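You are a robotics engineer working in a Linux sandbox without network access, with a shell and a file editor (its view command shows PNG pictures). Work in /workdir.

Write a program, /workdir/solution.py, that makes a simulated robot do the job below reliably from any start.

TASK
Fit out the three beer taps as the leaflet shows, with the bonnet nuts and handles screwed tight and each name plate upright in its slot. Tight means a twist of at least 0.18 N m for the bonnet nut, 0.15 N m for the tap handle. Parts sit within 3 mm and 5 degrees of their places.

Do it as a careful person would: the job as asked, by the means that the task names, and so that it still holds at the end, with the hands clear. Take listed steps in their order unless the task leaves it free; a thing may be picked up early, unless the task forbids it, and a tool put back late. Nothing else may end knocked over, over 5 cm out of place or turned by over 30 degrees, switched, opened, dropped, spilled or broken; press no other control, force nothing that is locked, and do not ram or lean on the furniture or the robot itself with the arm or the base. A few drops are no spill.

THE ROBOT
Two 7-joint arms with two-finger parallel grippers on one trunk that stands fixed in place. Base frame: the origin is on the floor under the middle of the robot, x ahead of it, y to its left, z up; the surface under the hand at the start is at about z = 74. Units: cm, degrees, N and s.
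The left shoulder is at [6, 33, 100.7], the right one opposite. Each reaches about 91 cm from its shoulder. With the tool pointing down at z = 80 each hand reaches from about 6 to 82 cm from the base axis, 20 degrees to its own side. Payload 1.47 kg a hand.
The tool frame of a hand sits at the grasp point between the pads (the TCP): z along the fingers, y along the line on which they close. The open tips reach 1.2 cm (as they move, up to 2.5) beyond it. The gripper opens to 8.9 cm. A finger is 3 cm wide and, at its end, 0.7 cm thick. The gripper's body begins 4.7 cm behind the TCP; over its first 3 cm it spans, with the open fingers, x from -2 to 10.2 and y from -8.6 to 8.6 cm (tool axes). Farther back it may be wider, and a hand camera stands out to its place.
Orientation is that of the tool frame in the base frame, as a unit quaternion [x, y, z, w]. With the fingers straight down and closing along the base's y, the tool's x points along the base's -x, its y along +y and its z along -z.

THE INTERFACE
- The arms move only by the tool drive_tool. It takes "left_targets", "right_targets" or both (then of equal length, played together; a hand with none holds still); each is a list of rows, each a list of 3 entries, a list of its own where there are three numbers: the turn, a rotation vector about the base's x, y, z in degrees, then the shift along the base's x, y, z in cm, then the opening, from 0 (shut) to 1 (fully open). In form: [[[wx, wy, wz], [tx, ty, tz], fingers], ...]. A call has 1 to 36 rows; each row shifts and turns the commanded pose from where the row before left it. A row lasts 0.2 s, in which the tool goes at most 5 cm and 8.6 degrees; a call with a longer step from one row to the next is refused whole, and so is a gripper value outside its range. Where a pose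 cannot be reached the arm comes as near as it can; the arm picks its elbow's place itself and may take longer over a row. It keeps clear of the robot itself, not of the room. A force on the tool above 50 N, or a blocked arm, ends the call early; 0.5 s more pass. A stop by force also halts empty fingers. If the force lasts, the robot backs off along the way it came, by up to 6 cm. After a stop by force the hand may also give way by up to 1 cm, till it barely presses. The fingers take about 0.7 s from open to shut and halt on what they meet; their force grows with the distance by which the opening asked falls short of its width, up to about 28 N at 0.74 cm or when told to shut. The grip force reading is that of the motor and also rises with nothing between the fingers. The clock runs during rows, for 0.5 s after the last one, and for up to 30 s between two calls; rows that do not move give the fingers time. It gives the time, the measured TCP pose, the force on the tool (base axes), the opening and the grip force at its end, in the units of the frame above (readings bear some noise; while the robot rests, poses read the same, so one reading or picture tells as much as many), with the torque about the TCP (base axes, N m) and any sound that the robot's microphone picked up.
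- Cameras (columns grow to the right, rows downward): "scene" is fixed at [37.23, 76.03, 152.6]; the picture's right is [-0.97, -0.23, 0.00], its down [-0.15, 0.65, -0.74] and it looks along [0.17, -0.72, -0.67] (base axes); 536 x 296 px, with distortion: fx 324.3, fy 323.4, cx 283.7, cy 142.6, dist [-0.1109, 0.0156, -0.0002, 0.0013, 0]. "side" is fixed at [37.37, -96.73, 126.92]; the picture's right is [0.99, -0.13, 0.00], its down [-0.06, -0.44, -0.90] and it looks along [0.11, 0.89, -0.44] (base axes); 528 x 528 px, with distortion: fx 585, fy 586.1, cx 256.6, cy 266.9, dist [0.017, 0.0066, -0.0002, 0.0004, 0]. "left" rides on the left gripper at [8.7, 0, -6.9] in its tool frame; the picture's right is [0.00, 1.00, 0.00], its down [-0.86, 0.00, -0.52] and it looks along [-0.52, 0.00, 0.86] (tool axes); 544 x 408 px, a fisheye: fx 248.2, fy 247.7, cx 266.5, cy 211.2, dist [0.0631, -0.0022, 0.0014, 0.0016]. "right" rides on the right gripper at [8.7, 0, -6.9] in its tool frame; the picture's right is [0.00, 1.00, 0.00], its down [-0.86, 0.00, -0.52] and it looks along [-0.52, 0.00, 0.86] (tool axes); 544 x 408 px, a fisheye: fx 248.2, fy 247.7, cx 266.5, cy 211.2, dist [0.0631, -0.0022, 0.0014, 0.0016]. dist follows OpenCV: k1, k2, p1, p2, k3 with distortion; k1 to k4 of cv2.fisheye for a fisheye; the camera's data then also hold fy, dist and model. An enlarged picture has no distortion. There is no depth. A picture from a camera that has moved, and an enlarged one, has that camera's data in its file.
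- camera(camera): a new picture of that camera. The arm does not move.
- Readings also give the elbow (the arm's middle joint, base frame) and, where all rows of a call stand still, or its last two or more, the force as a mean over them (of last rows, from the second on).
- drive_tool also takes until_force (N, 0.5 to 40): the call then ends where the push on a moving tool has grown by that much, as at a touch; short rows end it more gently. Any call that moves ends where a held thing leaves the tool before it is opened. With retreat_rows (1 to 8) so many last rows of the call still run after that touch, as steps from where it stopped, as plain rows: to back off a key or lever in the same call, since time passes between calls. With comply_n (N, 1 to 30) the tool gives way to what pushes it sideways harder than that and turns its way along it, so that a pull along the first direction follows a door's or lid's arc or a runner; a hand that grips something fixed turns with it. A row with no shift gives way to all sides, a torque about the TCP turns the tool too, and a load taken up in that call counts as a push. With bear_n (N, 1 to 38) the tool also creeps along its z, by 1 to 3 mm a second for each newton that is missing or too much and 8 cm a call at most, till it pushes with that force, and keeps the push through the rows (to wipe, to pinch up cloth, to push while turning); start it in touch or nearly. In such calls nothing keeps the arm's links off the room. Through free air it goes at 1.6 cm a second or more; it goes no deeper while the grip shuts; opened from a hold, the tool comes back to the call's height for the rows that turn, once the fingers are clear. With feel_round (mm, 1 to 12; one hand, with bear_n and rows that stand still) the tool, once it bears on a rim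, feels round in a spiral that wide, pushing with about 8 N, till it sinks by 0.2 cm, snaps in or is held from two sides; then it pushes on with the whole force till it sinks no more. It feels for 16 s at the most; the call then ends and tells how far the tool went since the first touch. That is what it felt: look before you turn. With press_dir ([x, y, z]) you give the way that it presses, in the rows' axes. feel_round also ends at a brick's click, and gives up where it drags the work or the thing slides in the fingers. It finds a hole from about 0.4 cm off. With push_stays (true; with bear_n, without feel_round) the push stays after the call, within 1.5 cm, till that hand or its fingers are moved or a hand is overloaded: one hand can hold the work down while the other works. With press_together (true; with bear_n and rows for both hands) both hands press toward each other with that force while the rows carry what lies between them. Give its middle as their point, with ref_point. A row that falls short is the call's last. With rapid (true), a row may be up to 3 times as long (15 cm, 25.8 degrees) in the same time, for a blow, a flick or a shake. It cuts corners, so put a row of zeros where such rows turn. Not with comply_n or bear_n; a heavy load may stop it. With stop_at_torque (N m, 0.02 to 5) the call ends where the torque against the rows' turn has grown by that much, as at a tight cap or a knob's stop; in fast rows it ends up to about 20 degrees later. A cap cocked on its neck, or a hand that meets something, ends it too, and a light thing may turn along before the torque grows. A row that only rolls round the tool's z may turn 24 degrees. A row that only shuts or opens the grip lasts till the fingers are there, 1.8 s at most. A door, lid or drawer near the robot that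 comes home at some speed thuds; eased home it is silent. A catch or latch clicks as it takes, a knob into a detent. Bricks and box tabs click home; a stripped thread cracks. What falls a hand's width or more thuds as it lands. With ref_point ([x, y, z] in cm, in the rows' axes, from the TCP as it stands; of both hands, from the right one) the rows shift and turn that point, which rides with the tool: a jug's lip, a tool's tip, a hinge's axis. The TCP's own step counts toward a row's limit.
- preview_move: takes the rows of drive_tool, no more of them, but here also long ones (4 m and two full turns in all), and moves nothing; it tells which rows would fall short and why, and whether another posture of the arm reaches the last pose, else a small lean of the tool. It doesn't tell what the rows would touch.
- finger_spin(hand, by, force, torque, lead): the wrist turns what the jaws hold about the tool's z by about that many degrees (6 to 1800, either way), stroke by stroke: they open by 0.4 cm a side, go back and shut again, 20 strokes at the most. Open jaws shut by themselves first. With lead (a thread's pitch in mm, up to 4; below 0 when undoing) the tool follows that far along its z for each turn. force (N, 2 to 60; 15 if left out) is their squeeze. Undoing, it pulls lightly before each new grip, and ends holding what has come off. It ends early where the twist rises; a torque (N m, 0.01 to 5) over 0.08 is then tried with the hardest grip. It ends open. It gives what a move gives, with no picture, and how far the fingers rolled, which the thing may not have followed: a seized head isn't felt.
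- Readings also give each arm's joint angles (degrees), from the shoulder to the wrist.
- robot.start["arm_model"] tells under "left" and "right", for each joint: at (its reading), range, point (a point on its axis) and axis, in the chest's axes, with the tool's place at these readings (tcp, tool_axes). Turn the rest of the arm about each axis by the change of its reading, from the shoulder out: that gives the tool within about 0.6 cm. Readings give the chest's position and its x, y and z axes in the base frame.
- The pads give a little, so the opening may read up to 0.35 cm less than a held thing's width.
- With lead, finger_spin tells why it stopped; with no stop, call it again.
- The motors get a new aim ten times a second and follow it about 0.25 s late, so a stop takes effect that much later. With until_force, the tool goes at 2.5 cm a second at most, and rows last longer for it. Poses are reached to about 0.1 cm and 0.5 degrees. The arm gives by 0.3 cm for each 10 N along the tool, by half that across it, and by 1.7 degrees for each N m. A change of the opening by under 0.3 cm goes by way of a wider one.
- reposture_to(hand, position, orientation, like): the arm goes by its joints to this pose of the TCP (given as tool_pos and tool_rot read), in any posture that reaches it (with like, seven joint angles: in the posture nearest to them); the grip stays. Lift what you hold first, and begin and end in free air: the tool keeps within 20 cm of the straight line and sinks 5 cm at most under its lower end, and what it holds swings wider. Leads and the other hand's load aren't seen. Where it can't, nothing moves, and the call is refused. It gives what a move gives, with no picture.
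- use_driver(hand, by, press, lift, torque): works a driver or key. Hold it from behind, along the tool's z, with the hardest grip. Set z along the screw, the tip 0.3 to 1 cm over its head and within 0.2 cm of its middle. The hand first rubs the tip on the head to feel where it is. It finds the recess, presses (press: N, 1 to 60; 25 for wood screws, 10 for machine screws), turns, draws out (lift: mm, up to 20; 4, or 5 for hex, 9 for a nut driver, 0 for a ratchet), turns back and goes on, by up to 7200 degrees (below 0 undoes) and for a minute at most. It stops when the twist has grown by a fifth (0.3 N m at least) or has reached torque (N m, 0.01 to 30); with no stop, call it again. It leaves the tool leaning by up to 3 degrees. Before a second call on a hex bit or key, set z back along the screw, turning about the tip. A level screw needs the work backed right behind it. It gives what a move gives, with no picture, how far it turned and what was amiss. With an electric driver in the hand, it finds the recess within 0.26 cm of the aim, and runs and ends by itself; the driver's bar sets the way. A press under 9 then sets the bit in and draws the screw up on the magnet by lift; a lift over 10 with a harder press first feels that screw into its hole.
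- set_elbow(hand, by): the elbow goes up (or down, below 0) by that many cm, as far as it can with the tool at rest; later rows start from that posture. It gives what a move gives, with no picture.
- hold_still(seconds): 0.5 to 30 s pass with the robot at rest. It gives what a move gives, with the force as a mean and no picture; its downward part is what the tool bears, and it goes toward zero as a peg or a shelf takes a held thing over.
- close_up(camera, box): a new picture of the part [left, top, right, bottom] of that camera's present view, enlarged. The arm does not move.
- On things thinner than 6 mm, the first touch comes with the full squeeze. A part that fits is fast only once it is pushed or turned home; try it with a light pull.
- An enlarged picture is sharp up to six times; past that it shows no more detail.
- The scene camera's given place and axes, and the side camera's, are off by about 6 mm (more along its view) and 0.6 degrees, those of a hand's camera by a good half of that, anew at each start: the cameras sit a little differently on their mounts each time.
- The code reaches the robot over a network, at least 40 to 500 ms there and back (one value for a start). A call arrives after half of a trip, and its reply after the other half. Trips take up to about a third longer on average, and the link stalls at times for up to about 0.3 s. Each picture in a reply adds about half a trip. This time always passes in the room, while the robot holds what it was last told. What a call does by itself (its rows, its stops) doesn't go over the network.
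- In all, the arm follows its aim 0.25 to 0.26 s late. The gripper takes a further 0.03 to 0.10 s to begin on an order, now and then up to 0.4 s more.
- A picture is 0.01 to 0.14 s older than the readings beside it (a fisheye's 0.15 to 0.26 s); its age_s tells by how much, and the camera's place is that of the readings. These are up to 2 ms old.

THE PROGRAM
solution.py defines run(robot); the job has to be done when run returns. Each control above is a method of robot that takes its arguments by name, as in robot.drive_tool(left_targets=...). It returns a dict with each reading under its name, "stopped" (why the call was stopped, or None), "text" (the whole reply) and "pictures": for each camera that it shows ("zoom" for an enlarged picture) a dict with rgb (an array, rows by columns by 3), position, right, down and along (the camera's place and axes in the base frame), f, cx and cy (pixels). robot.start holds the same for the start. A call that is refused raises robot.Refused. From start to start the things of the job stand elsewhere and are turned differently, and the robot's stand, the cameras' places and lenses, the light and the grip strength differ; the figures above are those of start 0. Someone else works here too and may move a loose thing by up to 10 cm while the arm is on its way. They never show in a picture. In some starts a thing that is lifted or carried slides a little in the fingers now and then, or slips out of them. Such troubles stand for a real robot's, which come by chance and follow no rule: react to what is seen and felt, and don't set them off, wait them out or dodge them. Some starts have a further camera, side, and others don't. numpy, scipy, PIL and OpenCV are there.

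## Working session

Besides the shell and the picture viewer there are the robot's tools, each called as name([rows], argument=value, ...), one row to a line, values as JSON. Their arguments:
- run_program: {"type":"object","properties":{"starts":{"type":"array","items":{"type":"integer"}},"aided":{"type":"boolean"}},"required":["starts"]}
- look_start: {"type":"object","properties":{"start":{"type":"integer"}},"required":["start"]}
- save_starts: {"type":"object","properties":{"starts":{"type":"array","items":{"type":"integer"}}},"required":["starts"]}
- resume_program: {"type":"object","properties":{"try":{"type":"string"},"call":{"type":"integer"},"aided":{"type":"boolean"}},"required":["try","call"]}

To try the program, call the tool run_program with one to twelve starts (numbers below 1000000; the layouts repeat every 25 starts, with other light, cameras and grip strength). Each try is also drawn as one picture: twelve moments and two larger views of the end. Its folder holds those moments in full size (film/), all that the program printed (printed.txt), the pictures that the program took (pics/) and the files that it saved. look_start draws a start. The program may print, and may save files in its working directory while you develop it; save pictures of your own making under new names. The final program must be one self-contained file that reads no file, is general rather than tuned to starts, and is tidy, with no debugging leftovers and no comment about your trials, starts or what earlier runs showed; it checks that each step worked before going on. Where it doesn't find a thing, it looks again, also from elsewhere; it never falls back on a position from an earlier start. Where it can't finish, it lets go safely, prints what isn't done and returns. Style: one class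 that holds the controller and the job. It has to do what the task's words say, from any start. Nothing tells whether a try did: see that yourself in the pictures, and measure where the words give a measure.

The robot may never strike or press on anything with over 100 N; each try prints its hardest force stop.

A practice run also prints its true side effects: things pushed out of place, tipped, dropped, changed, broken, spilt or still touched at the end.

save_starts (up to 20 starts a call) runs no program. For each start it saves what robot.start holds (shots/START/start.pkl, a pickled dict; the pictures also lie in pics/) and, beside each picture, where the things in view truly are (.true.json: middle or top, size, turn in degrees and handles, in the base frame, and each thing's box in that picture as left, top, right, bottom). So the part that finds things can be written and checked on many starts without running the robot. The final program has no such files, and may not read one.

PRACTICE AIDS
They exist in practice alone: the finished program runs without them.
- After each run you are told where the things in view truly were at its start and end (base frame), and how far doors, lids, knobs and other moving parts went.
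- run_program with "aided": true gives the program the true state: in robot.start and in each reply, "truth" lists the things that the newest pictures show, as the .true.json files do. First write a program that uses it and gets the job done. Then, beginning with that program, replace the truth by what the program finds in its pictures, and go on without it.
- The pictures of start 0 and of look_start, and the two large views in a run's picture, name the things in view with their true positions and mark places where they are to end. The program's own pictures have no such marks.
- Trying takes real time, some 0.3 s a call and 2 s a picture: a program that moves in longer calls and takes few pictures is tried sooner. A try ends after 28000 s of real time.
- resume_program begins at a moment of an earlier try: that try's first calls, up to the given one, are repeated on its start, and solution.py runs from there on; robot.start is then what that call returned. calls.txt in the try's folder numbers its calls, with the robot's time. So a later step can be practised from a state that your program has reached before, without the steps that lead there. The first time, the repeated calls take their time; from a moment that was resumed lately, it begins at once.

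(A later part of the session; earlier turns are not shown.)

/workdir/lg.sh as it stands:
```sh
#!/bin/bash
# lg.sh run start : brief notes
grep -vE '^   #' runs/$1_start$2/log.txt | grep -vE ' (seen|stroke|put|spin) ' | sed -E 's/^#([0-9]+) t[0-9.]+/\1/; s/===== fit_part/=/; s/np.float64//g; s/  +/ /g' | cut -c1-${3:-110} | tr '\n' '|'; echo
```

run_program(starts=[50,52,54,56,58,59,61,65,67,70,71,73], aided=false)

```text
start 50: the program ran to its end; ended at 1886 s after 534 calls; force stops 0; side effects: none; picture: runs/028_start50/film.png
truly, at the start (base frame, cm): slotted oak rail middle [43.5, 1.9, 74.8], turned -89.0 degrees; ball washer middle [53.8, -11.1, 74.4], turned -88.0 degrees; lever collar middle [52.8, 6.4, 74.5], turned -14.0 degrees; name plate middle [67.0, -36.0, 77.6], turned -90.0 degrees; ball washer middle [50.5, 1.0, 74.4], turned -127.0 degrees; lever collar middle [65.6, 23.2, 74.5], turned -19.0 degrees; name plate middle [57.0, -26.0, 77.6], turned -90.0 degrees; ball washer middle [55.6, 20.5, 74.4], turned 121.0 degrees; lever collar middle [35.4, 13.1, 74.5], turned -86.0 degrees; name plate middle [62.0, -31.0, 77.6], turned -90.0 degrees; bonnet nut middle [36.6, 3.0, 75.0], turned 18.0 degrees; tap handle middle [65.6, 37.0, 79.6], turned 131.0 degrees; bonnet nut middle [48.7, -20.5, 75.0], turned 22.0 degrees; tap handle middle [67.8, 31.1, 79.6], turned -98.0 degrees; bonnet nut middle [62.5, -48.8, 75.0], turned 9.0 degrees; tap handle middle [49.9, 29.8, 78.7], turned 33.0 degrees
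truly, at the end (base frame, cm): slotted oak rail middle [64.6, 1.0, 84.8], turned -90.0 degrees; ball washer middle [56.8, -9.0, 83.2], turned -74.0 degrees; lever collar middle [56.9, -8.9, 84.5], turned -15.0 degrees; name plate middle [64.7, 11.0, 87.0], turned 90.0 degrees; ball washer middle [56.7, 1.0, 83.2], turned -127.0 degrees; lever collar middle [56.7, 11.0, 84.5], turned -19.0 degrees; name plate middle [64.7, 1.1, 87.0], turned -90.0 degrees; ball washer middle [56.8, 11.1, 83.2], turned 122.0 degrees; lever collar middle [56.8, 1.1, 84.5], turned -85.0 degrees; name plate middle [64.7, -8.9, 87.0], turned -90.0 degrees; bonnet nut middle [56.8, 11.0, 83.0], turned -5.0 degrees; tap handle middle [56.8, 11.0, 89.8], turned 115.0 degrees; bonnet nut middle [56.8, 1.0, 83.0], turned 13.0 degrees; tap handle middle [56.8, 1.0, 89.8], turned -114.0 degrees; bonnet nut middle [56.8, -9.0, 83.0], turned -14.0 degrees; tap handle middle [56.8, -9.0, 89.8], turned 16.0 degrees

start 52: the program ran to its end; ended at 1249 s after 507 calls; force stops 0; side effects: none; picture: runs/028_start52/film.png
truly, at the start (base frame, cm): slotted oak rail middle [38.1, 12.7, 74.8], turned -86.0 degrees; ball washer middle [53.5, 16.7, 74.4], turned -32.0 degrees; lever collar middle [45.6, 23.8, 74.5], turned 59.0 degrees; name plate middle [62.0, -26.0, 77.6], turned -90.0 degrees; ball washer middle [45.9, 45.6, 74.4], turned 69.0 degrees; lever collar middle [31.4, 9.1, 74.5], turned -89.0 degrees; name plate middle [52.0, -16.0, 77.6], turned -90.0 degrees; ball washer middle [49.5, 33.9, 74.4], turned -179.0 degrees; lever collar middle [59.6, 53.2, 74.5], turned -30.0 degrees; name plate middle [57.0, -21.0, 77.6], turned -90.0 degrees; bonnet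 nut middle [61.8, -37.4, 75.0], turned -154.0 degrees; tap handle middle [41.4, 36.4, 78.7], turned -78.0 degrees; bonnet nut middle [40.9, -20.9, 75.0], turned -94.0 degrees; tap handle middle [43.5, 50.5, 78.7], turned -1.0 degrees; bonnet nut middle [77.3, -14.5, 75.0], turned 175.0 degrees; tap handle middle [30.6, 35.6, 78.7], turned -108.0 degrees
truly, at the end (base frame, cm): slotted oak rail middle [59.7, 11.0, 84.8], turned -90.0 degrees; ball washer middle [51.9, 1.0, 83.2], turned -37.0 degrees; lever collar middle [51.7, 11.1, 84.5], turned 60.0 degrees; name plate middle [59.7, 21.0, 87.0], turned -90.0 degrees; ball washer middle [51.7, 21.0, 83.2], turned 67.0 degrees; lever collar middle [51.8, 1.1, 84.5], turned -90.0 degrees; name plate middle [59.7, 11.0, 87.0], turned -90.0 degrees; ball washer middle [51.8, 11.1, 83.2], turned -179.0 degrees; lever collar middle [51.8, 21.0, 84.5], turned -29.0 degrees; name plate middle [59.8, 0.9, 87.0], turned -90.0 degrees; bonnet nut middle [51.8, 1.0, 83.0], turned -176.0 degrees; tap handle middle [51.8, 21.0, 89.8], turned -100.0 degrees; bonnet nut middle [51.8, 11.0, 83.0], turned -117.0 degrees; tap handle middle [51.8, 11.0, 89.8], turned -17.0 degrees; bonnet nut middle [51.8, 21.0, 83.0], turned 152.0 degrees; tap handle middle [51.8, 1.0, 89.8], turned -125.0 degrees

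start 54: the program ran to its end; ended at 1306 s after 570 calls; force stops 0; side effects: none; picture: runs/028_start54/film.png
truly, at the start (base frame, cm): slotted oak rail middle [47.0, 4.8, 74.8], turned -87.0 degrees; ball washer middle [46.4, 30.1, 74.4], turned -121.0 degrees; lever collar middle [38.6, -13.6, 74.5], turned 90.0 degrees; name plate middle [67.0, -36.0, 77.6], turned -90.0 degrees; ball washer middle [45.8, 33.9, 74.4], turned 93.0 degrees; lever collar middle [46.1, 43.6, 74.5], turned 170.0 degrees; name plate middle [57.0, -26.0, 77.6], turned -90.0 degrees; ball washer middle [59.1, 17.6, 74.4], turned 134.0 degrees; lever collar middle [35.6, 17.2, 74.5], turned 81.0 degrees; name plate middle [62.0, -31.0, 77.6], turned -90.0 degrees; bonnet nut middle [50.5, -40.4, 75.0], turned -161.0 degrees; tap handle middle [67.4, 46.0, 78.7], turned 85.0 degrees; bonnet nut middle [78.1, -1.2, 75.0], turned 10.0 degrees; tap handle middle [50.9, 36.9, 78.7], turned 51.0 degrees; bonnet nut middle [51.3, -20.0, 75.0], turned -173.0 degrees; tap handle middle [56.2, 30.6, 79.6], turned -142.0 degrees
truly, at the end (base frame, cm): slotted oak rail middle [64.6, 1.1, 84.8], turned -90.0 degrees; ball washer middle [56.8, 1.1, 83.2], turned -122.0 degrees; lever collar middle [56.8, -9.0, 84.5], turned 88.0 degrees; name plate middle [64.6, 11.1, 87.0], turned 90.0 degrees; ball washer middle [56.7, 11.1, 83.2], turned 96.0 degrees; lever collar middle [56.7, 11.0, 84.5], turned 166.0 degrees; name plate middle [64.7, 1.0, 87.0], turned -90.0 degrees; ball washer middle [56.8, -9.0, 83.2], turned 115.0 degrees; lever collar middle [56.8, 1.1, 84.5], turned 83.0 degrees; name plate middle [64.7, -9.0, 87.0], turned -90.0 degrees; bonnet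 nut middle [56.8, -9.0, 83.0], turned -180.0 degrees; tap handle middle [56.8, 11.0, 89.8], turned 65.0 degrees; bonnet nut middle [56.8, 11.0, 83.0], turned -10.0 degrees; tap handle middle [56.8, 1.0, 89.8], turned 34.0 degrees; bonnet nut middle [56.8, 1.0, 83.0], turned 170.0 degrees; tap handle middle [56.8, -9.0, 89.8], turned -158.0 degrees

start 56: the program ran to its end; ended at 1061 s after 525 calls; force stops 0; side effects: none; picture: runs/028_start56/film.png
truly, at the start (base frame, cm): slotted oak rail middle [35.8, 5.4, 74.8], turned 83.0 degrees; ball washer middle [46.8, 38.6, 74.4], turned -99.0 degrees; lever collar middle [44.4, 44.6, 74.5], turned -45.0 degrees; name plate middle [62.0, -36.0, 77.6], turned -90.0 degrees; ball washer middle [56.0, 23.4, 74.4], turned 76.0 degrees; lever collar middle [39.2, 33.8, 74.5], turned 36.0 degrees; name plate middle [52.0, -26.0, 77.6], turned -90.0 degrees; ball washer middle [42.6, 28.7, 74.4], turned 40.0 degrees; lever collar middle [47.9, 51.1, 74.5], turned -46.0 degrees; name plate middle [57.0, -31.0, 77.6], turned -90.0 degrees; bonnet nut middle [71.4, -19.8, 75.0], turned 110.0 degrees; tap handle middle [31.3, 29.3, 78.7], turned 71.0 degrees; bonnet nut middle [47.8, -18.9, 75.0], turned 10.0 degrees; tap handle middle [35.9, 36.8, 78.7], turned 10.0 degrees; bonnet nut middle [79.4, -23.4, 75.0], turned -151.0 degrees; tap handle middle [57.8, 40.6, 79.6], turned 28.0 degrees
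truly, at the end (base frame, cm): slotted oak rail middle [59.8, 1.0, 84.8], turned 90.0 degrees; ball washer middle [51.8, 11.0, 83.2], turned -97.0 degrees; lever collar middle [51.9, 1.1, 84.5], turned -46.0 degrees; name plate middle [59.8, 10.9, 87.0], turned -89.0 degrees; ball washer middle [51.8, -8.9, 83.2], turned 76.0 degrees; lever collar middle [51.9, -9.0, 84.5], turned 30.0 degrees; name plate middle [59.7, 1.0, 87.0], turned -90.0 degrees; ball washer middle [51.9, 1.1, 83.2], turned 40.0 degrees; lever collar middle [51.8, 11.0, 84.5], turned -49.0 degrees; name plate middle [59.7, -9.0, 87.0], turned -90.0 degrees; bonnet nut middle [51.8, 1.0, 83.0], turned 86.0 degrees; tap handle middle [51.8, 11.0, 89.8], turned 52.0 degrees; bonnet nut middle [51.8, 11.0, 83.0], turned -5.0 degrees; tap handle middle [51.8, 1.0, 89.8], turned -7.0 degrees; bonnet nut middle [51.8, -9.0, 83.0], turned -172.0 degrees; tap handle middle [51.8, -9.0, 89.8], turned 12.0 degrees

start 58: the program ran to its end; ended at 1150 s after 524 calls; force stops 0; side effects: none; picture: runs/028_start58/film.png
truly, at the start (base frame, cm): slotted oak rail middle [39.3, 9.7, 74.8], turned -96.0 degrees; ball washer middle [39.7, 44.9, 74.4], turned 147.0 degrees; lever collar middle [30.4, 5.3, 74.5], turned 140.0 degrees; name plate middle [62.0, -26.0, 77.6], turned -90.0 degrees; ball washer middle [28.9, 16.2, 74.4], turned 104.0 degrees; lever collar middle [47.4, 24.4, 74.5], turned 127.0 degrees; name plate middle [52.0, -16.0, 77.6], turned -90.0 degrees; ball washer middle [46.5, 28.6, 74.4], turned 127.0 degrees; lever collar middle [38.9, 32.7, 74.5], turned -91.0 degrees; name plate middle [57.0, -21.0, 77.6], turned -90.0 degrees; bonnet nut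 middle [55.6, -34.8, 75.0], turned 96.0 degrees; tap handle middle [55.1, 43.9, 79.6], turned 168.0 degrees; bonnet nut middle [45.9, -19.4, 75.0], turned -70.0 degrees; tap handle middle [31.1, 21.7, 78.7], turned 99.0 degrees; bonnet nut middle [81.5, -8.2, 75.0], turned -111.0 degrees; tap handle middle [47.2, 16.8, 78.7], turned -71.0 degrees
truly, at the end (base frame, cm): slotted oak rail middle [59.7, 11.1, 84.8], turned -90.0 degrees; ball washer middle [51.8, 21.1, 83.2], turned 147.0 degrees; lever collar middle [51.8, 1.1, 84.5], turned 140.0 degrees; name plate middle [59.6, 21.1, 87.0], turned -90.0 degrees; ball washer middle [51.9, 1.1, 83.2], turned 104.0 degrees; lever collar middle [51.8, 11.1, 84.5], turned 127.0 degrees; name plate middle [59.7, 11.1, 87.0], turned -90.0 degrees; ball washer middle [51.7, 11.0, 83.2], turned 129.0 degrees; lever collar middle [51.7, 21.1, 84.5], turned -91.0 degrees; name plate middle [59.8, 1.0, 87.0], turned -90.0 degrees; bonnet nut middle [51.8, 1.0, 83.0], turned 76.0 degrees; tap handle middle [51.8, 21.0, 89.8], turned 146.0 degrees; bonnet nut middle [51.8, 11.0, 83.0], turned -74.0 degrees; tap handle middle [51.8, 11.0, 89.8], turned 83.0 degrees; bonnet nut middle [51.8, 21.0, 83.0], turned -149.0 degrees; tap handle middle [51.8, 1.0, 89.8], turned -92.0 degrees

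start 59: the program ran to its end; ended at 1225 s after 573 calls; force stops 0; side effects: none; picture: runs/028_start59/film.png
truly, at the start (base frame, cm): slotted oak rail middle [34.5, 4.6, 74.8], turned 78.0 degrees; ball washer middle [29.9, 25.1, 74.4], turned -173.0 degrees; lever collar middle [48.3, 12.6, 74.5], turned 159.0 degrees; name plate middle [57.0, -31.0, 77.6], turned -90.0 degrees; ball washer middle [44.9, 34.6, 74.4], turned -124.0 degrees; lever collar middle [39.8, 41.3, 74.5], turned 136.0 degrees; name plate middle [47.0, -21.0, 77.6], turned -90.0 degrees; ball washer middle [36.2, 35.9, 74.4], turned 51.0 degrees; lever collar middle [24.3, 14.7, 74.5], turned -98.0 degrees; name plate middle [52.0, -26.0, 77.6], turned -90.0 degrees; bonnet nut middle [46.2, -11.3, 75.0], turned -102.0 degrees; tap handle middle [47.4, 24.2, 78.7], turned 41.0 degrees; bonnet nut middle [71.4, -7.9, 75.0], turned 89.0 degrees; tap handle middle [49.2, 2.7, 78.7], turned 151.0 degrees; bonnet nut middle [29.5, -17.1, 75.0], turned -172.0 degrees; tap handle middle [29.8, 36.1, 78.7], turned -157.0 degrees
truly, at the end (base frame, cm): slotted oak rail middle [54.7, 6.0, 84.8], turned 90.0 degrees; ball washer middle [46.8, -3.9, 83.2], turned -173.0 degrees; lever collar middle [46.9, -4.0, 84.5], turned 160.0 degrees; name plate middle [54.8, 16.1, 87.0], turned -91.0 degrees; ball washer middle [46.9, 6.0, 83.2], turned -124.0 degrees; lever collar middle [46.8, 16.0, 84.5], turned 141.0 degrees; name plate middle [54.7, 6.0, 87.0], turned 90.0 degrees; ball washer middle [46.8, 16.0, 83.2], turned 38.0 degrees; lever collar middle [46.8, 6.1, 84.5], turned -104.0 degrees; name plate middle [54.7, -4.0, 87.0], turned -90.0 degrees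; bonnet nut middle [46.8, 6.0, 83.0], turned -108.0 degrees; tap handle middle [46.8, 16.0, 89.8], turned 20.0 degrees; bonnet nut middle [46.8, 16.0, 83.0], turned 68.0 degrees; tap handle middle [46.8, 6.0, 89.8], turned 134.0 degrees; bonnet nut middle [46.8, -4.0, 83.0], turned 171.0 degrees; tap handle middle [46.8, -4.0, 89.8], turned -173.0 degrees

start 61: the program ran to its end; ended at 1107 s after 503 calls; force stops 0; side effects: none; picture: runs/028_start61/film.png
truly, at the start (base frame, cm): slotted oak rail middle [45.9, -10.2, 74.8], turned -88.0 degrees; ball washer middle [53.7, 36.6, 74.4], turned 146.0 degrees; lever collar middle [41.0, 36.7, 74.5], turned -135.0 degrees; name plate middle [67.0, -36.0, 77.6], turned -90.0 degrees; ball washer middle [54.2, 52.2, 74.4], turned 146.0 degrees; lever collar middle [39.5, 8.6, 74.5], turned -3.0 degrees; name plate middle [57.0, -26.0, 77.6], turned -90.0 degrees; ball washer middle [65.0, 48.4, 74.4], turned 178.0 degrees; lever collar middle [53.1, 21.5, 74.5], turned -75.0 degrees; name plate middle [62.0, -31.0, 77.6], turned -90.0 degrees; bonnet nut middle [38.4, -14.8, 75.0], turned 163.0 degrees; tap handle middle [54.4, 4.9, 78.7], turned 134.0 degrees; bonnet nut middle [43.1, -40.9, 75.0], turned -80.0 degrees; tap handle middle [37.3, 25.3, 78.7], turned 74.0 degrees; bonnet nut middle [58.3, -18.3, 75.0], turned 174.0 degrees; tap handle middle [40.4, 32.0, 78.7], turned 7.0 degrees
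truly, at the end (base frame, cm): slotted oak rail middle [64.7, 1.0, 84.8], turned -90.0 degrees; ball washer middle [56.9, -9.0, 83.2], turned 146.0 degrees; name plate middle [64.7, 11.1, 87.0], turned 90.0 degrees; ball washer middle [56.7, 11.0, 83.2], turned 147.0 degrees; lever collar middle [56.7, -9.0, 84.5], turned -3.0 degrees; name plate middle [64.7, 1.0, 87.0], turned -90.0 degrees; ball washer middle [56.8, 1.1, 83.2], turned 178.0 degrees; lever collar middle [56.9, 1.1, 84.5], turned -74.0 degrees; name plate middle [64.7, -9.0, 87.0], turned -91.0 degrees; bonnet nut middle [56.8, 11.0, 83.0], turned 153.0 degrees; tap handle middle [56.8, 11.0, 89.8], turned 116.0 degrees; bonnet nut middle [56.8, -9.0, 83.0], turned -102.0 degrees; tap handle middle [56.8, 1.0, 89.8], turned 53.0 degrees; bonnet nut middle [56.8, 1.0, 83.0], turned 149.0 degrees; tap handle middle [56.8, -9.0, 89.8], turned -11.0 degrees

start 65: the program ran to its end; ended at 1538 s after 717 calls; force stops 0; side effects: none; picture: runs/028_start65/film.png
truly, at the start (base frame, cm): slotted oak rail middle [39.6, 13.7, 74.8], turned -93.0 degrees; ball washer middle [68.1, 52.9, 74.4], turned -146.0 degrees; lever collar middle [45.4, 44.5, 74.5], turned -63.0 degrees; name plate middle [67.0, -31.0, 77.6], turned -90.0 degrees; ball washer middle [37.2, 41.9, 74.4], turned -20.0 degrees; lever collar middle [54.3, 24.5, 74.5], turned -43.0 degrees; name plate middle [57.0, -21.0, 77.6], turned -90.0 degrees; ball washer middle [51.6, 50.3, 74.4], turned 37.0 degrees; lever collar middle [48.4, 14.2, 74.5], turned -64.0 degrees; name plate middle [62.0, -26.0, 77.6], turned -90.0 degrees; bonnet nut middle [49.5, -6.9, 75.0], turned 112.0 degrees; tap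 handle middle [47.1, 37.4, 78.7], turned 113.0 degrees; bonnet nut middle [83.7, -3.5, 75.0], turned 175.0 degrees; tap handle middle [75.3, -1.6, 78.7], turned -83.0 degrees; bonnet nut middle [80.8, -13.1, 75.0], turned 141.0 degrees; tap handle middle [72.9, 29.9, 75.2], turned 79.0 degrees
truly, at the end (base frame, cm): slotted oak rail middle [64.8, 5.9, 84.8], turned -90.0 degrees; ball washer middle [56.8, 16.0, 83.2], turned -146.0 degrees; lever collar middle [56.8, 16.1, 84.5], turned -64.0 degrees; name plate middle [64.8, 16.0, 87.0], turned -90.0 degrees; ball washer middle [56.9, -4.0, 83.2], turned -19.0 degrees; lever collar middle [56.9, 6.0, 84.5], turned -44.0 degrees; name plate middle [64.7, 6.0, 87.0], turned -90.0 degrees; ball washer middle [56.7, 6.0, 83.2], turned 37.0 degrees; lever collar middle [56.7, -4.0, 84.5], turned -64.0 degrees; name plate middle [64.8, -4.1, 87.0], turned -90.0 degrees; bonnet nut middle [56.8, 6.0, 83.0], turned 86.0 degrees; tap handle middle [56.8, 16.0, 89.8], turned 91.0 degrees; bonnet nut middle [56.8, 16.0, 83.0], turned 167.0 degrees; tap handle middle [56.8, 6.0, 89.8], turned -100.0 degrees; bonnet nut middle [56.8, -4.0, 83.0], turned 134.0 degrees; tap handle middle [41.0, -2.8, 75.2], turned -50.0 degrees
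Not done: the handle of the blue tap (no free way for the left arm).

start 67: the program ran to its end; ended at 1252 s after 558 calls; force stops 0; side effects: none; picture: runs/028_start67/film.png
truly, at the start (base frame, cm): slotted oak rail middle [40.3, 11.7, 74.8], turned -87.0 degrees; ball washer middle [31.9, 5.1, 74.4], turned -171.0 degrees; lever collar middle [64.8, 22.7, 74.5], turned -11.0 degrees; name plate middle [62.0, -31.0, 77.6], turned -90.0 degrees; ball washer middle [54.4, 12.4, 74.4], turned -71.0 degrees; lever collar middle [46.7, 48.8, 74.5], turned 19.0 degrees; name plate middle [52.0, -21.0, 77.6], turned -90.0 degrees; ball washer middle [41.6, 44.8, 74.4], turned 132.0 degrees; lever collar middle [28.6, 25.9, 74.5], turned -21.0 degrees; name plate middle [57.0, -26.0, 77.6], turned -90.0 degrees; bonnet nut middle [65.5, -18.5, 75.0], turned 35.0 degrees; tap handle middle [49.7, 25.1, 78.7], turned 134.0 degrees; bonnet nut middle [49.7, 0.5, 75.0], turned 160.0 degrees; tap handle middle [47.2, 44.1, 78.7], turned 161.0 degrees; bonnet nut middle [54.2, -44.4, 75.0], turned 123.0 degrees; tap handle middle [56.1, 36.0, 79.6], turned -68.0 degrees
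truly, at the end (base frame, cm): slotted oak rail middle [59.6, 5.9, 84.8], turned -90.0 degrees; ball washer middle [51.8, -4.0, 83.2], turned -171.0 degrees; lever collar middle [51.7, -4.0, 84.5], turned -12.0 degrees; name plate middle [59.6, 15.9, 87.0], turned 90.0 degrees; ball washer middle [51.7, 6.0, 83.2], turned -75.0 degrees; lever collar middle [51.8, 16.0, 84.5], turned 18.0 degrees; name plate middle [59.7, 6.0, 87.0], turned -90.0 degrees; ball washer middle [51.9, 16.0, 83.2], turned 125.0 degrees; lever collar middle [51.8, 6.1, 84.5], turned -21.0 degrees; name plate middle [59.7, -4.0, 87.0], turned -90.0 degrees; bonnet nut middle [51.8, 6.0, 83.0], turned 15.0 degrees; tap handle middle [51.8, 16.0, 89.8], turned 114.0 degrees; bonnet nut middle [51.8, 16.0, 83.0], turned 140.0 degrees; tap handle middle [51.8, 6.0, 89.8], turned 145.0 degrees; bonnet nut middle [51.8, -4.0, 83.0], turned 103.0 degrees; tap handle middle [51.8, -4.0, 89.8], turned -84.0 degrees

start 70: the program ran to its end; ended at 1169 s after 535 calls; force stops 0; side effects: none; picture: runs/028_start70/film.png
truly, at the start (base frame, cm): slotted oak rail middle [36.4, -0.8, 74.8], turned 80.0 degrees; lever collar middle [46.2, 31.6, 74.5], turned -9.0 degrees; name plate middle [62.0, -26.0, 77.6], turned -90.0 degrees; ball washer middle [39.8, 21.3, 74.4], turned -7.0 degrees; lever collar middle [41.1, 25.1, 74.5], turned 50.0 degrees; name plate middle [52.0, -16.0, 77.6], turned -90.0 degrees; ball washer middle [45.4, 41.6, 74.4], turned -147.0 degrees; lever collar middle [40.1, 41.8, 74.5], turned -121.0 degrees; name plate middle [57.0, -21.0, 77.6], turned -90.0 degrees; bonnet nut middle [47.9, -16.5, 75.0], turned -44.0 degrees; tap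 handle middle [57.0, 40.0, 79.6], turned 62.0 degrees; bonnet nut middle [52.5, 6.7, 75.0], turned 96.0 degrees; tap handle middle [45.6, 53.1, 78.7], turned -123.0 degrees; bonnet nut middle [49.4, -5.8, 75.0], turned 124.0 degrees; tap handle middle [33.0, 29.5, 78.7], turned -140.0 degrees
truly, at the end (base frame, cm): slotted oak rail middle [59.7, 11.0, 84.8], turned 90.0 degrees; ball washer middle [51.8, 1.1, 83.2], turned -14.0 degrees; lever collar middle [51.8, 10.9, 84.5], turned -11.0 degrees; name plate middle [59.7, 21.1, 87.0], turned -90.0 degrees; ball washer middle [51.9, 11.1, 83.2], turned -7.0 degrees; lever collar middle [51.8, 1.0, 84.5], turned 50.0 degrees; name plate middle [59.8, 11.0, 87.0], turned -90.0 degrees; ball washer middle [51.8, 21.1, 83.2], turned -145.0 degrees; lever collar middle [51.9, 21.0, 84.5], turned -120.0 degrees; name plate middle [59.8, 1.0, 87.0], turned -90.0 degrees; bonnet nut middle [51.8, 1.0, 83.0], turned -67.0 degrees; tap handle middle [51.8, 21.0, 89.8], turned 24.0 degrees; bonnet nut middle [51.8, 21.0, 83.0], turned 71.0 degrees; tap handle middle [51.8, 11.0, 89.8], turned -144.0 degrees; bonnet nut middle [51.8, 11.0, 83.0], turned 109.0 degrees; tap handle middle [51.8, 1.0, 89.8], turned -152.0 degrees

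start 71: the program ran to its end; ended at 1161 s after 505 calls; force stops 0; side effects: none; picture: runs/028_start71/film.png
truly, at the start (base frame, cm): slotted oak rail middle [38.7, -21.3, 74.8], turned -104.0 degrees; ball washer middle [40.5, 48.1, 74.4], turned 120.0 degrees; lever collar middle [71.2, 4.5, 74.5], turned -112.0 degrees; name plate middle [62.0, -36.0, 77.6], turned -90.0 degrees; ball washer middle [58.9, 43.1, 74.4], turned -90.0 degrees; lever collar middle [46.2, 10.8, 74.5], turned -100.0 degrees; name plate middle [52.0, -26.0, 77.6], turned -90.0 degrees; ball washer middle [42.7, 15.6, 74.4], turned -72.0 degrees; lever collar middle [33.4, 17.4, 74.5], turned 46.0 degrees; name plate middle [57.0, -31.0, 77.6], turned -90.0 degrees; bonnet nut middle [50.5, -12.3, 75.0], turned -124.0 degrees; tap handle middle [41.6, 30.0, 78.7], turned -103.0 degrees; bonnet nut middle [71.0, -11.0, 75.0], turned 75.0 degrees; tap handle middle [33.3, 11.0, 78.7], turned -43.0 degrees; bonnet nut middle [46.6, -42.7, 75.0], turned -13.0 degrees; tap handle middle [33.5, 33.8, 78.7], turned 82.0 degrees
truly, at the end (base frame, cm): slotted oak rail middle [59.7, 1.0, 84.8], turned -90.0 degrees; ball washer middle [51.8, 11.0, 83.2], turned 120.0 degrees; lever collar middle [51.8, -9.0, 84.5], turned -124.0 degrees; name plate middle [59.7, 10.9, 87.0], turned -90.0 degrees; ball washer middle [51.9, 1.1, 83.2], turned -90.0 degrees; lever collar middle [51.8, 0.9, 84.5], turned -89.0 degrees; name plate middle [59.7, 1.0, 87.0], turned -90.0 degrees; ball washer middle [51.8, -9.0, 83.2], turned -75.0 degrees; lever collar middle [51.8, 11.1, 84.5], turned 47.0 degrees; name plate middle [59.8, -9.1, 87.0], turned -90.0 degrees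; bonnet nut middle [51.8, 1.0, 83.0], turned -146.0 degrees; tap handle middle [51.8, 11.0, 89.8], turned -123.0 degrees; bonnet nut middle [51.8, 11.0, 83.0], turned 52.0 degrees; tap handle middle [51.8, 1.0, 89.8], turned -60.0 degrees; bonnet nut middle [51.8, -9.0, 83.0], turned -23.0 degrees; tap handle middle [51.8, -9.0, 89.8], turned 65.0 degrees

start 73: the program ran to its end; ended at 1671 s after 630 calls; force stops 0; side effects: none; picture: runs/028_start73/film.png
truly, at the start (base frame, cm): slotted oak rail middle [43.1, 18.4, 74.8], turned -91.0 degrees; ball washer middle [36.6, 44.9, 74.4], turned -86.0 degrees; lever collar middle [36.1, 20.2, 74.5], turned -1.0 degrees; name plate middle [67.0, -21.0, 77.6], turned -90.0 degrees; ball washer middle [51.1, 57.7, 74.4], turned 161.0 degrees; lever collar middle [38.1, 40.9, 74.5], turned 56.0 degrees; name plate middle [57.0, -11.0, 77.6], turned -90.0 degrees; ball washer middle [35.4, 27.5, 74.4], turned -139.0 degrees; lever collar middle [38.4, 55.1, 74.5], turned -144.0 degrees; name plate middle [62.0, -16.0, 77.6], turned -90.0 degrees; bonnet nut middle [82.8, -25.6, 75.0], turned 54.0 degrees; tap handle middle [55.9, 33.3, 78.7], turned -177.0 degrees; bonnet nut middle [35.5, 8.4, 75.0], turned -23.0 degrees; tap handle middle [77.0, 16.4, 78.7], turned 170.0 degrees; bonnet nut middle [69.8, 10.8, 75.0], turned 33.0 degrees; tap handle middle [57.4, 23.5, 78.7], turned 34.0 degrees
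truly, at the end (base frame, cm): slotted oak rail middle [64.6, 16.1, 84.8], turned -90.0 degrees; ball washer middle [56.8, 16.1, 83.2], turned -101.0 degrees; lever collar middle [56.8, 16.0, 84.5], turned 2.0 degrees; name plate middle [64.6, 26.0, 87.0], turned -90.0 degrees; ball washer middle [56.8, 26.0, 83.2], turned 176.0 degrees; lever collar middle [56.7, 26.0, 84.5], turned 57.0 degrees; name plate middle [64.7, 16.0, 87.0], turned 90.0 degrees; ball washer middle [56.7, 6.0, 83.2], turned -140.0 degrees; lever collar middle [38.4, 55.1, 74.5], turned -144.0 degrees; name plate middle [64.6, 6.1, 87.0], turned -89.0 degrees; bonnet nut middle [56.8, 6.0, 83.0], turned 9.0 degrees; tap handle middle [56.8, 26.0, 89.8], turned 161.0 degrees; bonnet nut middle [56.8, 26.0, 83.0], turned -50.0 degrees; tap handle middle [56.8, 16.0, 89.8], turned 150.0 degrees; bonnet nut middle [56.8, 16.0, 83.0], turned 16.0 degrees; tap handle middle [38.7, 13.2, 78.7], turned 34.0 degrees
Not done: the collar of the blue tap (there is no way to take the collar).
Not done: the handle of the blue tap (the part under it is missing).
```

```bash
cd /workdir; for s in 50 52 54 56 58 59 61 65 67 70 71 73; do echo -n "$s: "; ./lg.sh 028 $s 80 | tr '|' '\n' | grep -vE '^[0-9]+ = ' | tr '\n' '|'; echo; done
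```

```text
50: 55 free washer [-10.9 -12.3 0.39]|68 touch True [ 0.02 0.02 -0.22] [-4.33 -2.5 0. ] [-0.86 -1.12 2.87] [ 0.67 0. -|276 SETBACK the nut does not get tight|349 SETBACK the nut does not get tight|359 SETBACK the nut does not get tight||
52: 53 free washer [-6.1 5.7 0.39]|64 touch False [ 0.1 -0.01 -0.33] [-9.5 -0. 0. ] [-1.53 0.75 2.69] [ 0.76 0.2 -0||
54: 156 SETBACK no free way for the left arm|411 SETBACK the collar was not between the fingers||
56: 178 SETBACK the nut was not between the fingers||
58: 54 free handle [-12.5 5.5 4.75]||
59: 56 free handle [-7.5 18. 4.75]|76 free handle [-6. -3.5 4.75]|100 free collar [-6.4 6.6 0.54]|112 touch False [ 0.1 -0.07 -0.34] [-10.14 -2.72 0. ] [-1.67 0.33 2.84] [ 0.68 0|190 SETBACK no free way for the left arm||
61: 52 free handle [-10.5 4. 4.75]||
65: 38 free handle [ 8.74 24. 1.24]|490 SETBACK the handle did not go home|535 SETBACK the handle did not go home|585 SETBACK the handle did not go home|635 SETBACK the handle did not go home|664 REFUSED reposture_to reposture_to was refused: it found no way there; nothin|665 REFUSED reposture_to reposture_to was refused: it found no way there; nothin|666 REFUSED reposture_to reposture_to was refused: it found no way there; nothin|667 REFUSED reposture_to reposture_to was refused: it found no way there; nothin|668 REFUSED reposture_to reposture_to was refused: it found no way there; nothin|669 REFUSED reposture_to reposture_to was refused: it found no way there; nothin|671 REFUSED reposture_to reposture_to was refused: it found no way there; nothin|672 REFUSED reposture_to reposture_to was refused: it found no way there; nothin|673 REFUSED reposture_to reposture_to was refused: it found no way there; nothin|674 REFUSED reposture_to reposture_to was refused: it found no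 way there; nothin|675 REFUSED reposture_to reposture_to was refused: it found no way there; nothin|676 REFUSED reposture_to reposture_to was refused: it found no way there; nothin|678 REFUSED reposture_to reposture_to was refused: it found no way there; nothin|679 REFUSED reposture_to reposture_to was refused: it found no way there; nothin|680 REFUSED reposture_to reposture_to was refused: it found no way there; nothin|681 REFUSED reposture_to reposture_to was refused: it found no way there; nothin|682 REFUSED reposture_to reposture_to was refused: it found no way there; nothin|683 REFUSED reposture_to reposture_to was refused: it found no way there; nothin|685 REFUSED reposture_to reposture_to was refused: it found no way there; nothin|686 REFUSED reposture_to reposture_to was refused: it found no way there; nothin|687 REFUSED reposture_to reposture_to was refused: it found no way there; nothin|688 REFUSED reposture_to reposture_to was refused: it found no way there; nothin|689 REFUSED reposture_to reposture_to was refused: it found no way there; nothin|690 REFUSED reposture_to reposture_to was refused: it found no way there; nothin|692 REFUSED reposture_to reposture_to was refused: it found no way there; nothin|693 REFUSED reposture_to reposture_to was refused: it found no way there; nothin|694 REFUSED reposture_to reposture_to was refused: it found no way there; nothin|695 REFUSED reposture_to reposture_to was refused: it found no way there; nothin|696 REFUSED reposture_to reposture_to was refused: it found no way there; nothin|697 REFUSED reposture_to reposture_to was refused: it found no way there; nothin|697 SETBACK no free way for the left arm||
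67: 38 free collar [ 5.3 16.5 0.54]|71 free handle [-10. 19. 4.75]|91 free washer [-5.2 6.3 0.39]|104 touch True [ 0.04 -0.04 -0.12] [-11.59 -3.11 0. ] [-1.43 -0.38 2.43] [ 0.76 ||
70: 56 free nut [-7.9 -4.2 1. ]|67 touch True [-0.01 0.04 -0.2 ] [-9.5 -0. 0. ] [ 0.04 -1.12 3.63] [ 0.37 0. -0.|159 SETBACK the washer was not between the fingers||
71: |
73: 38 free collar [ 3.8 -5.1 0.54]|44 SETBACK there is no way to take the collar|44 free collar [ 3.28 -4.87 0.93]|44 SETBACK there is no way to take the collar|44 free collar [ 3.28 -4.87 0.93]|44 SETBACK there is no way to take the collar|44 free nut [ 5.9 -5.4 1. ]|56 SETBACK the fingers met something beside the nut|56 free nut [ 5.12 -5.14 1.01]|90 free handle [-9. 17. 4.75]|111 free handle [-7.5 7.5 4.75]|140 SETBACK the plate slipped out|159 free plate [ -7.03 -18.54 0.3 ]|170 SETBACK the plate slipped out|197 SETBACK the plate slipped out|213 free plate [ -5.64 -17.98 0.31]|219 touch True [ 0.06 0.08 -0.38] [-11.26 6.5 0. ] [ 4.58 -2.57 2.77] [ 0.05 0.2|231 free plate [-15.97 -11.89 0.26]|545 free collar [ 3.28 -4.87 0.93]|545 SETBACK there is no way to take the collar|545 free collar [ 3.28 -4.87 0.93]|545 SETBACK there is no way to take the collar|545 free collar [ 3.28 -4.87 0.93]|545 SETBACK there is no way to take the collar|545 free collar [ 3.28 -4.87 0.93]|545 SETBACK there is no way to take the collar|545 free collar [ 3.28 -4.87 0.93]|545 SETBACK there is no way to take the collar||
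```

```bash
cd /workdir && ls && wc -l job.py && cat solution.py && cat lg.sh cl.sh
```

```text
__pycache__
a.txt
b.txt
cal.pkl
cl.sh
dev2.py
devjob.py
dropjob.py
e.py
e1.py
ed.py
fail.pkl
fail10.pkl
fail17.pkl
fail3.pkl
fail5.pkl
fail6.pkl
fit.py
g1.pkl
g2.pkl
geo1.py
geo2.py
job.py
job_v1.py
job_v2.py
job_v3.py
job_v4.py
job_v5.py
lay.py
lay.txt
lg.sh
lib.py
mktruth.py
mont.py
nuts26.pkl
o1.txt
o2.txt
off.py
parts.pkl
pics
rectg.py
replay.py
runs
shots
solution.py
st.py
start0
stuck13.pkl
stuck7.pkl
t1.py
t10.py
t11.py
t12.py
t13.py
t14.py
t15.py
t16.py
t17.py
t18.py
t19.py
t2.py
t20.py
t21.py
t22.py
t23.py
t24.py
t25.py
t26.py
t27.py
t28.py
t29.py
t3.py
t30.py
t31.py
t32.py
t33.py
t34.py
t35.py
t36.py
t37.py
t38.py
t4.py
t5.py
t6.py
t7.py
t8.py
t8.txt
t9.py
top.py
tri.py
truth.json
truth.py
world.py
zm.py
1980 job.py
import sys; sys.path.insert(0,'/workdir')
from devjob import *
def run(robot): go(robot)
#!/bin/bash
# lg.sh run start : brief notes
grep -vE '^   #' runs/$1_start$2/log.txt | grep -vE ' (seen|stroke|put|spin) ' | sed -E 's/^#([0-9]+) t[0-9.]+/\1/; s/===== fit_part/=/; s/np.float64//g; s/  +/ /g' | cut -c1-${3:-110} | tr '\n' '|'; echo
#!/bin/bash
# cl.sh run start from to : calls in brief
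awk -v a=$3 -v b=$4 '{s=$1; sub("#","",s); if (s+0>=a && s+0<=b) print}' runs/$1_start$2/log.txt | sed -E "s/ t[0-9.]+ / /; s/cpu[0-9.]+ //; s/drive_ //; s/ +/ /g; s/'//g; s/M\[[^]]*\] //; s/\[(stopped in|\]).*//; s/until_force/uf/; s/, press_dir: \[0, 0, -1\]//; s/the commanded pose is now.*//; s/stopped in row/SR/; s/\((left|right) hand\)//; s/\{\} //" | cut -c1-${5:-190}
```

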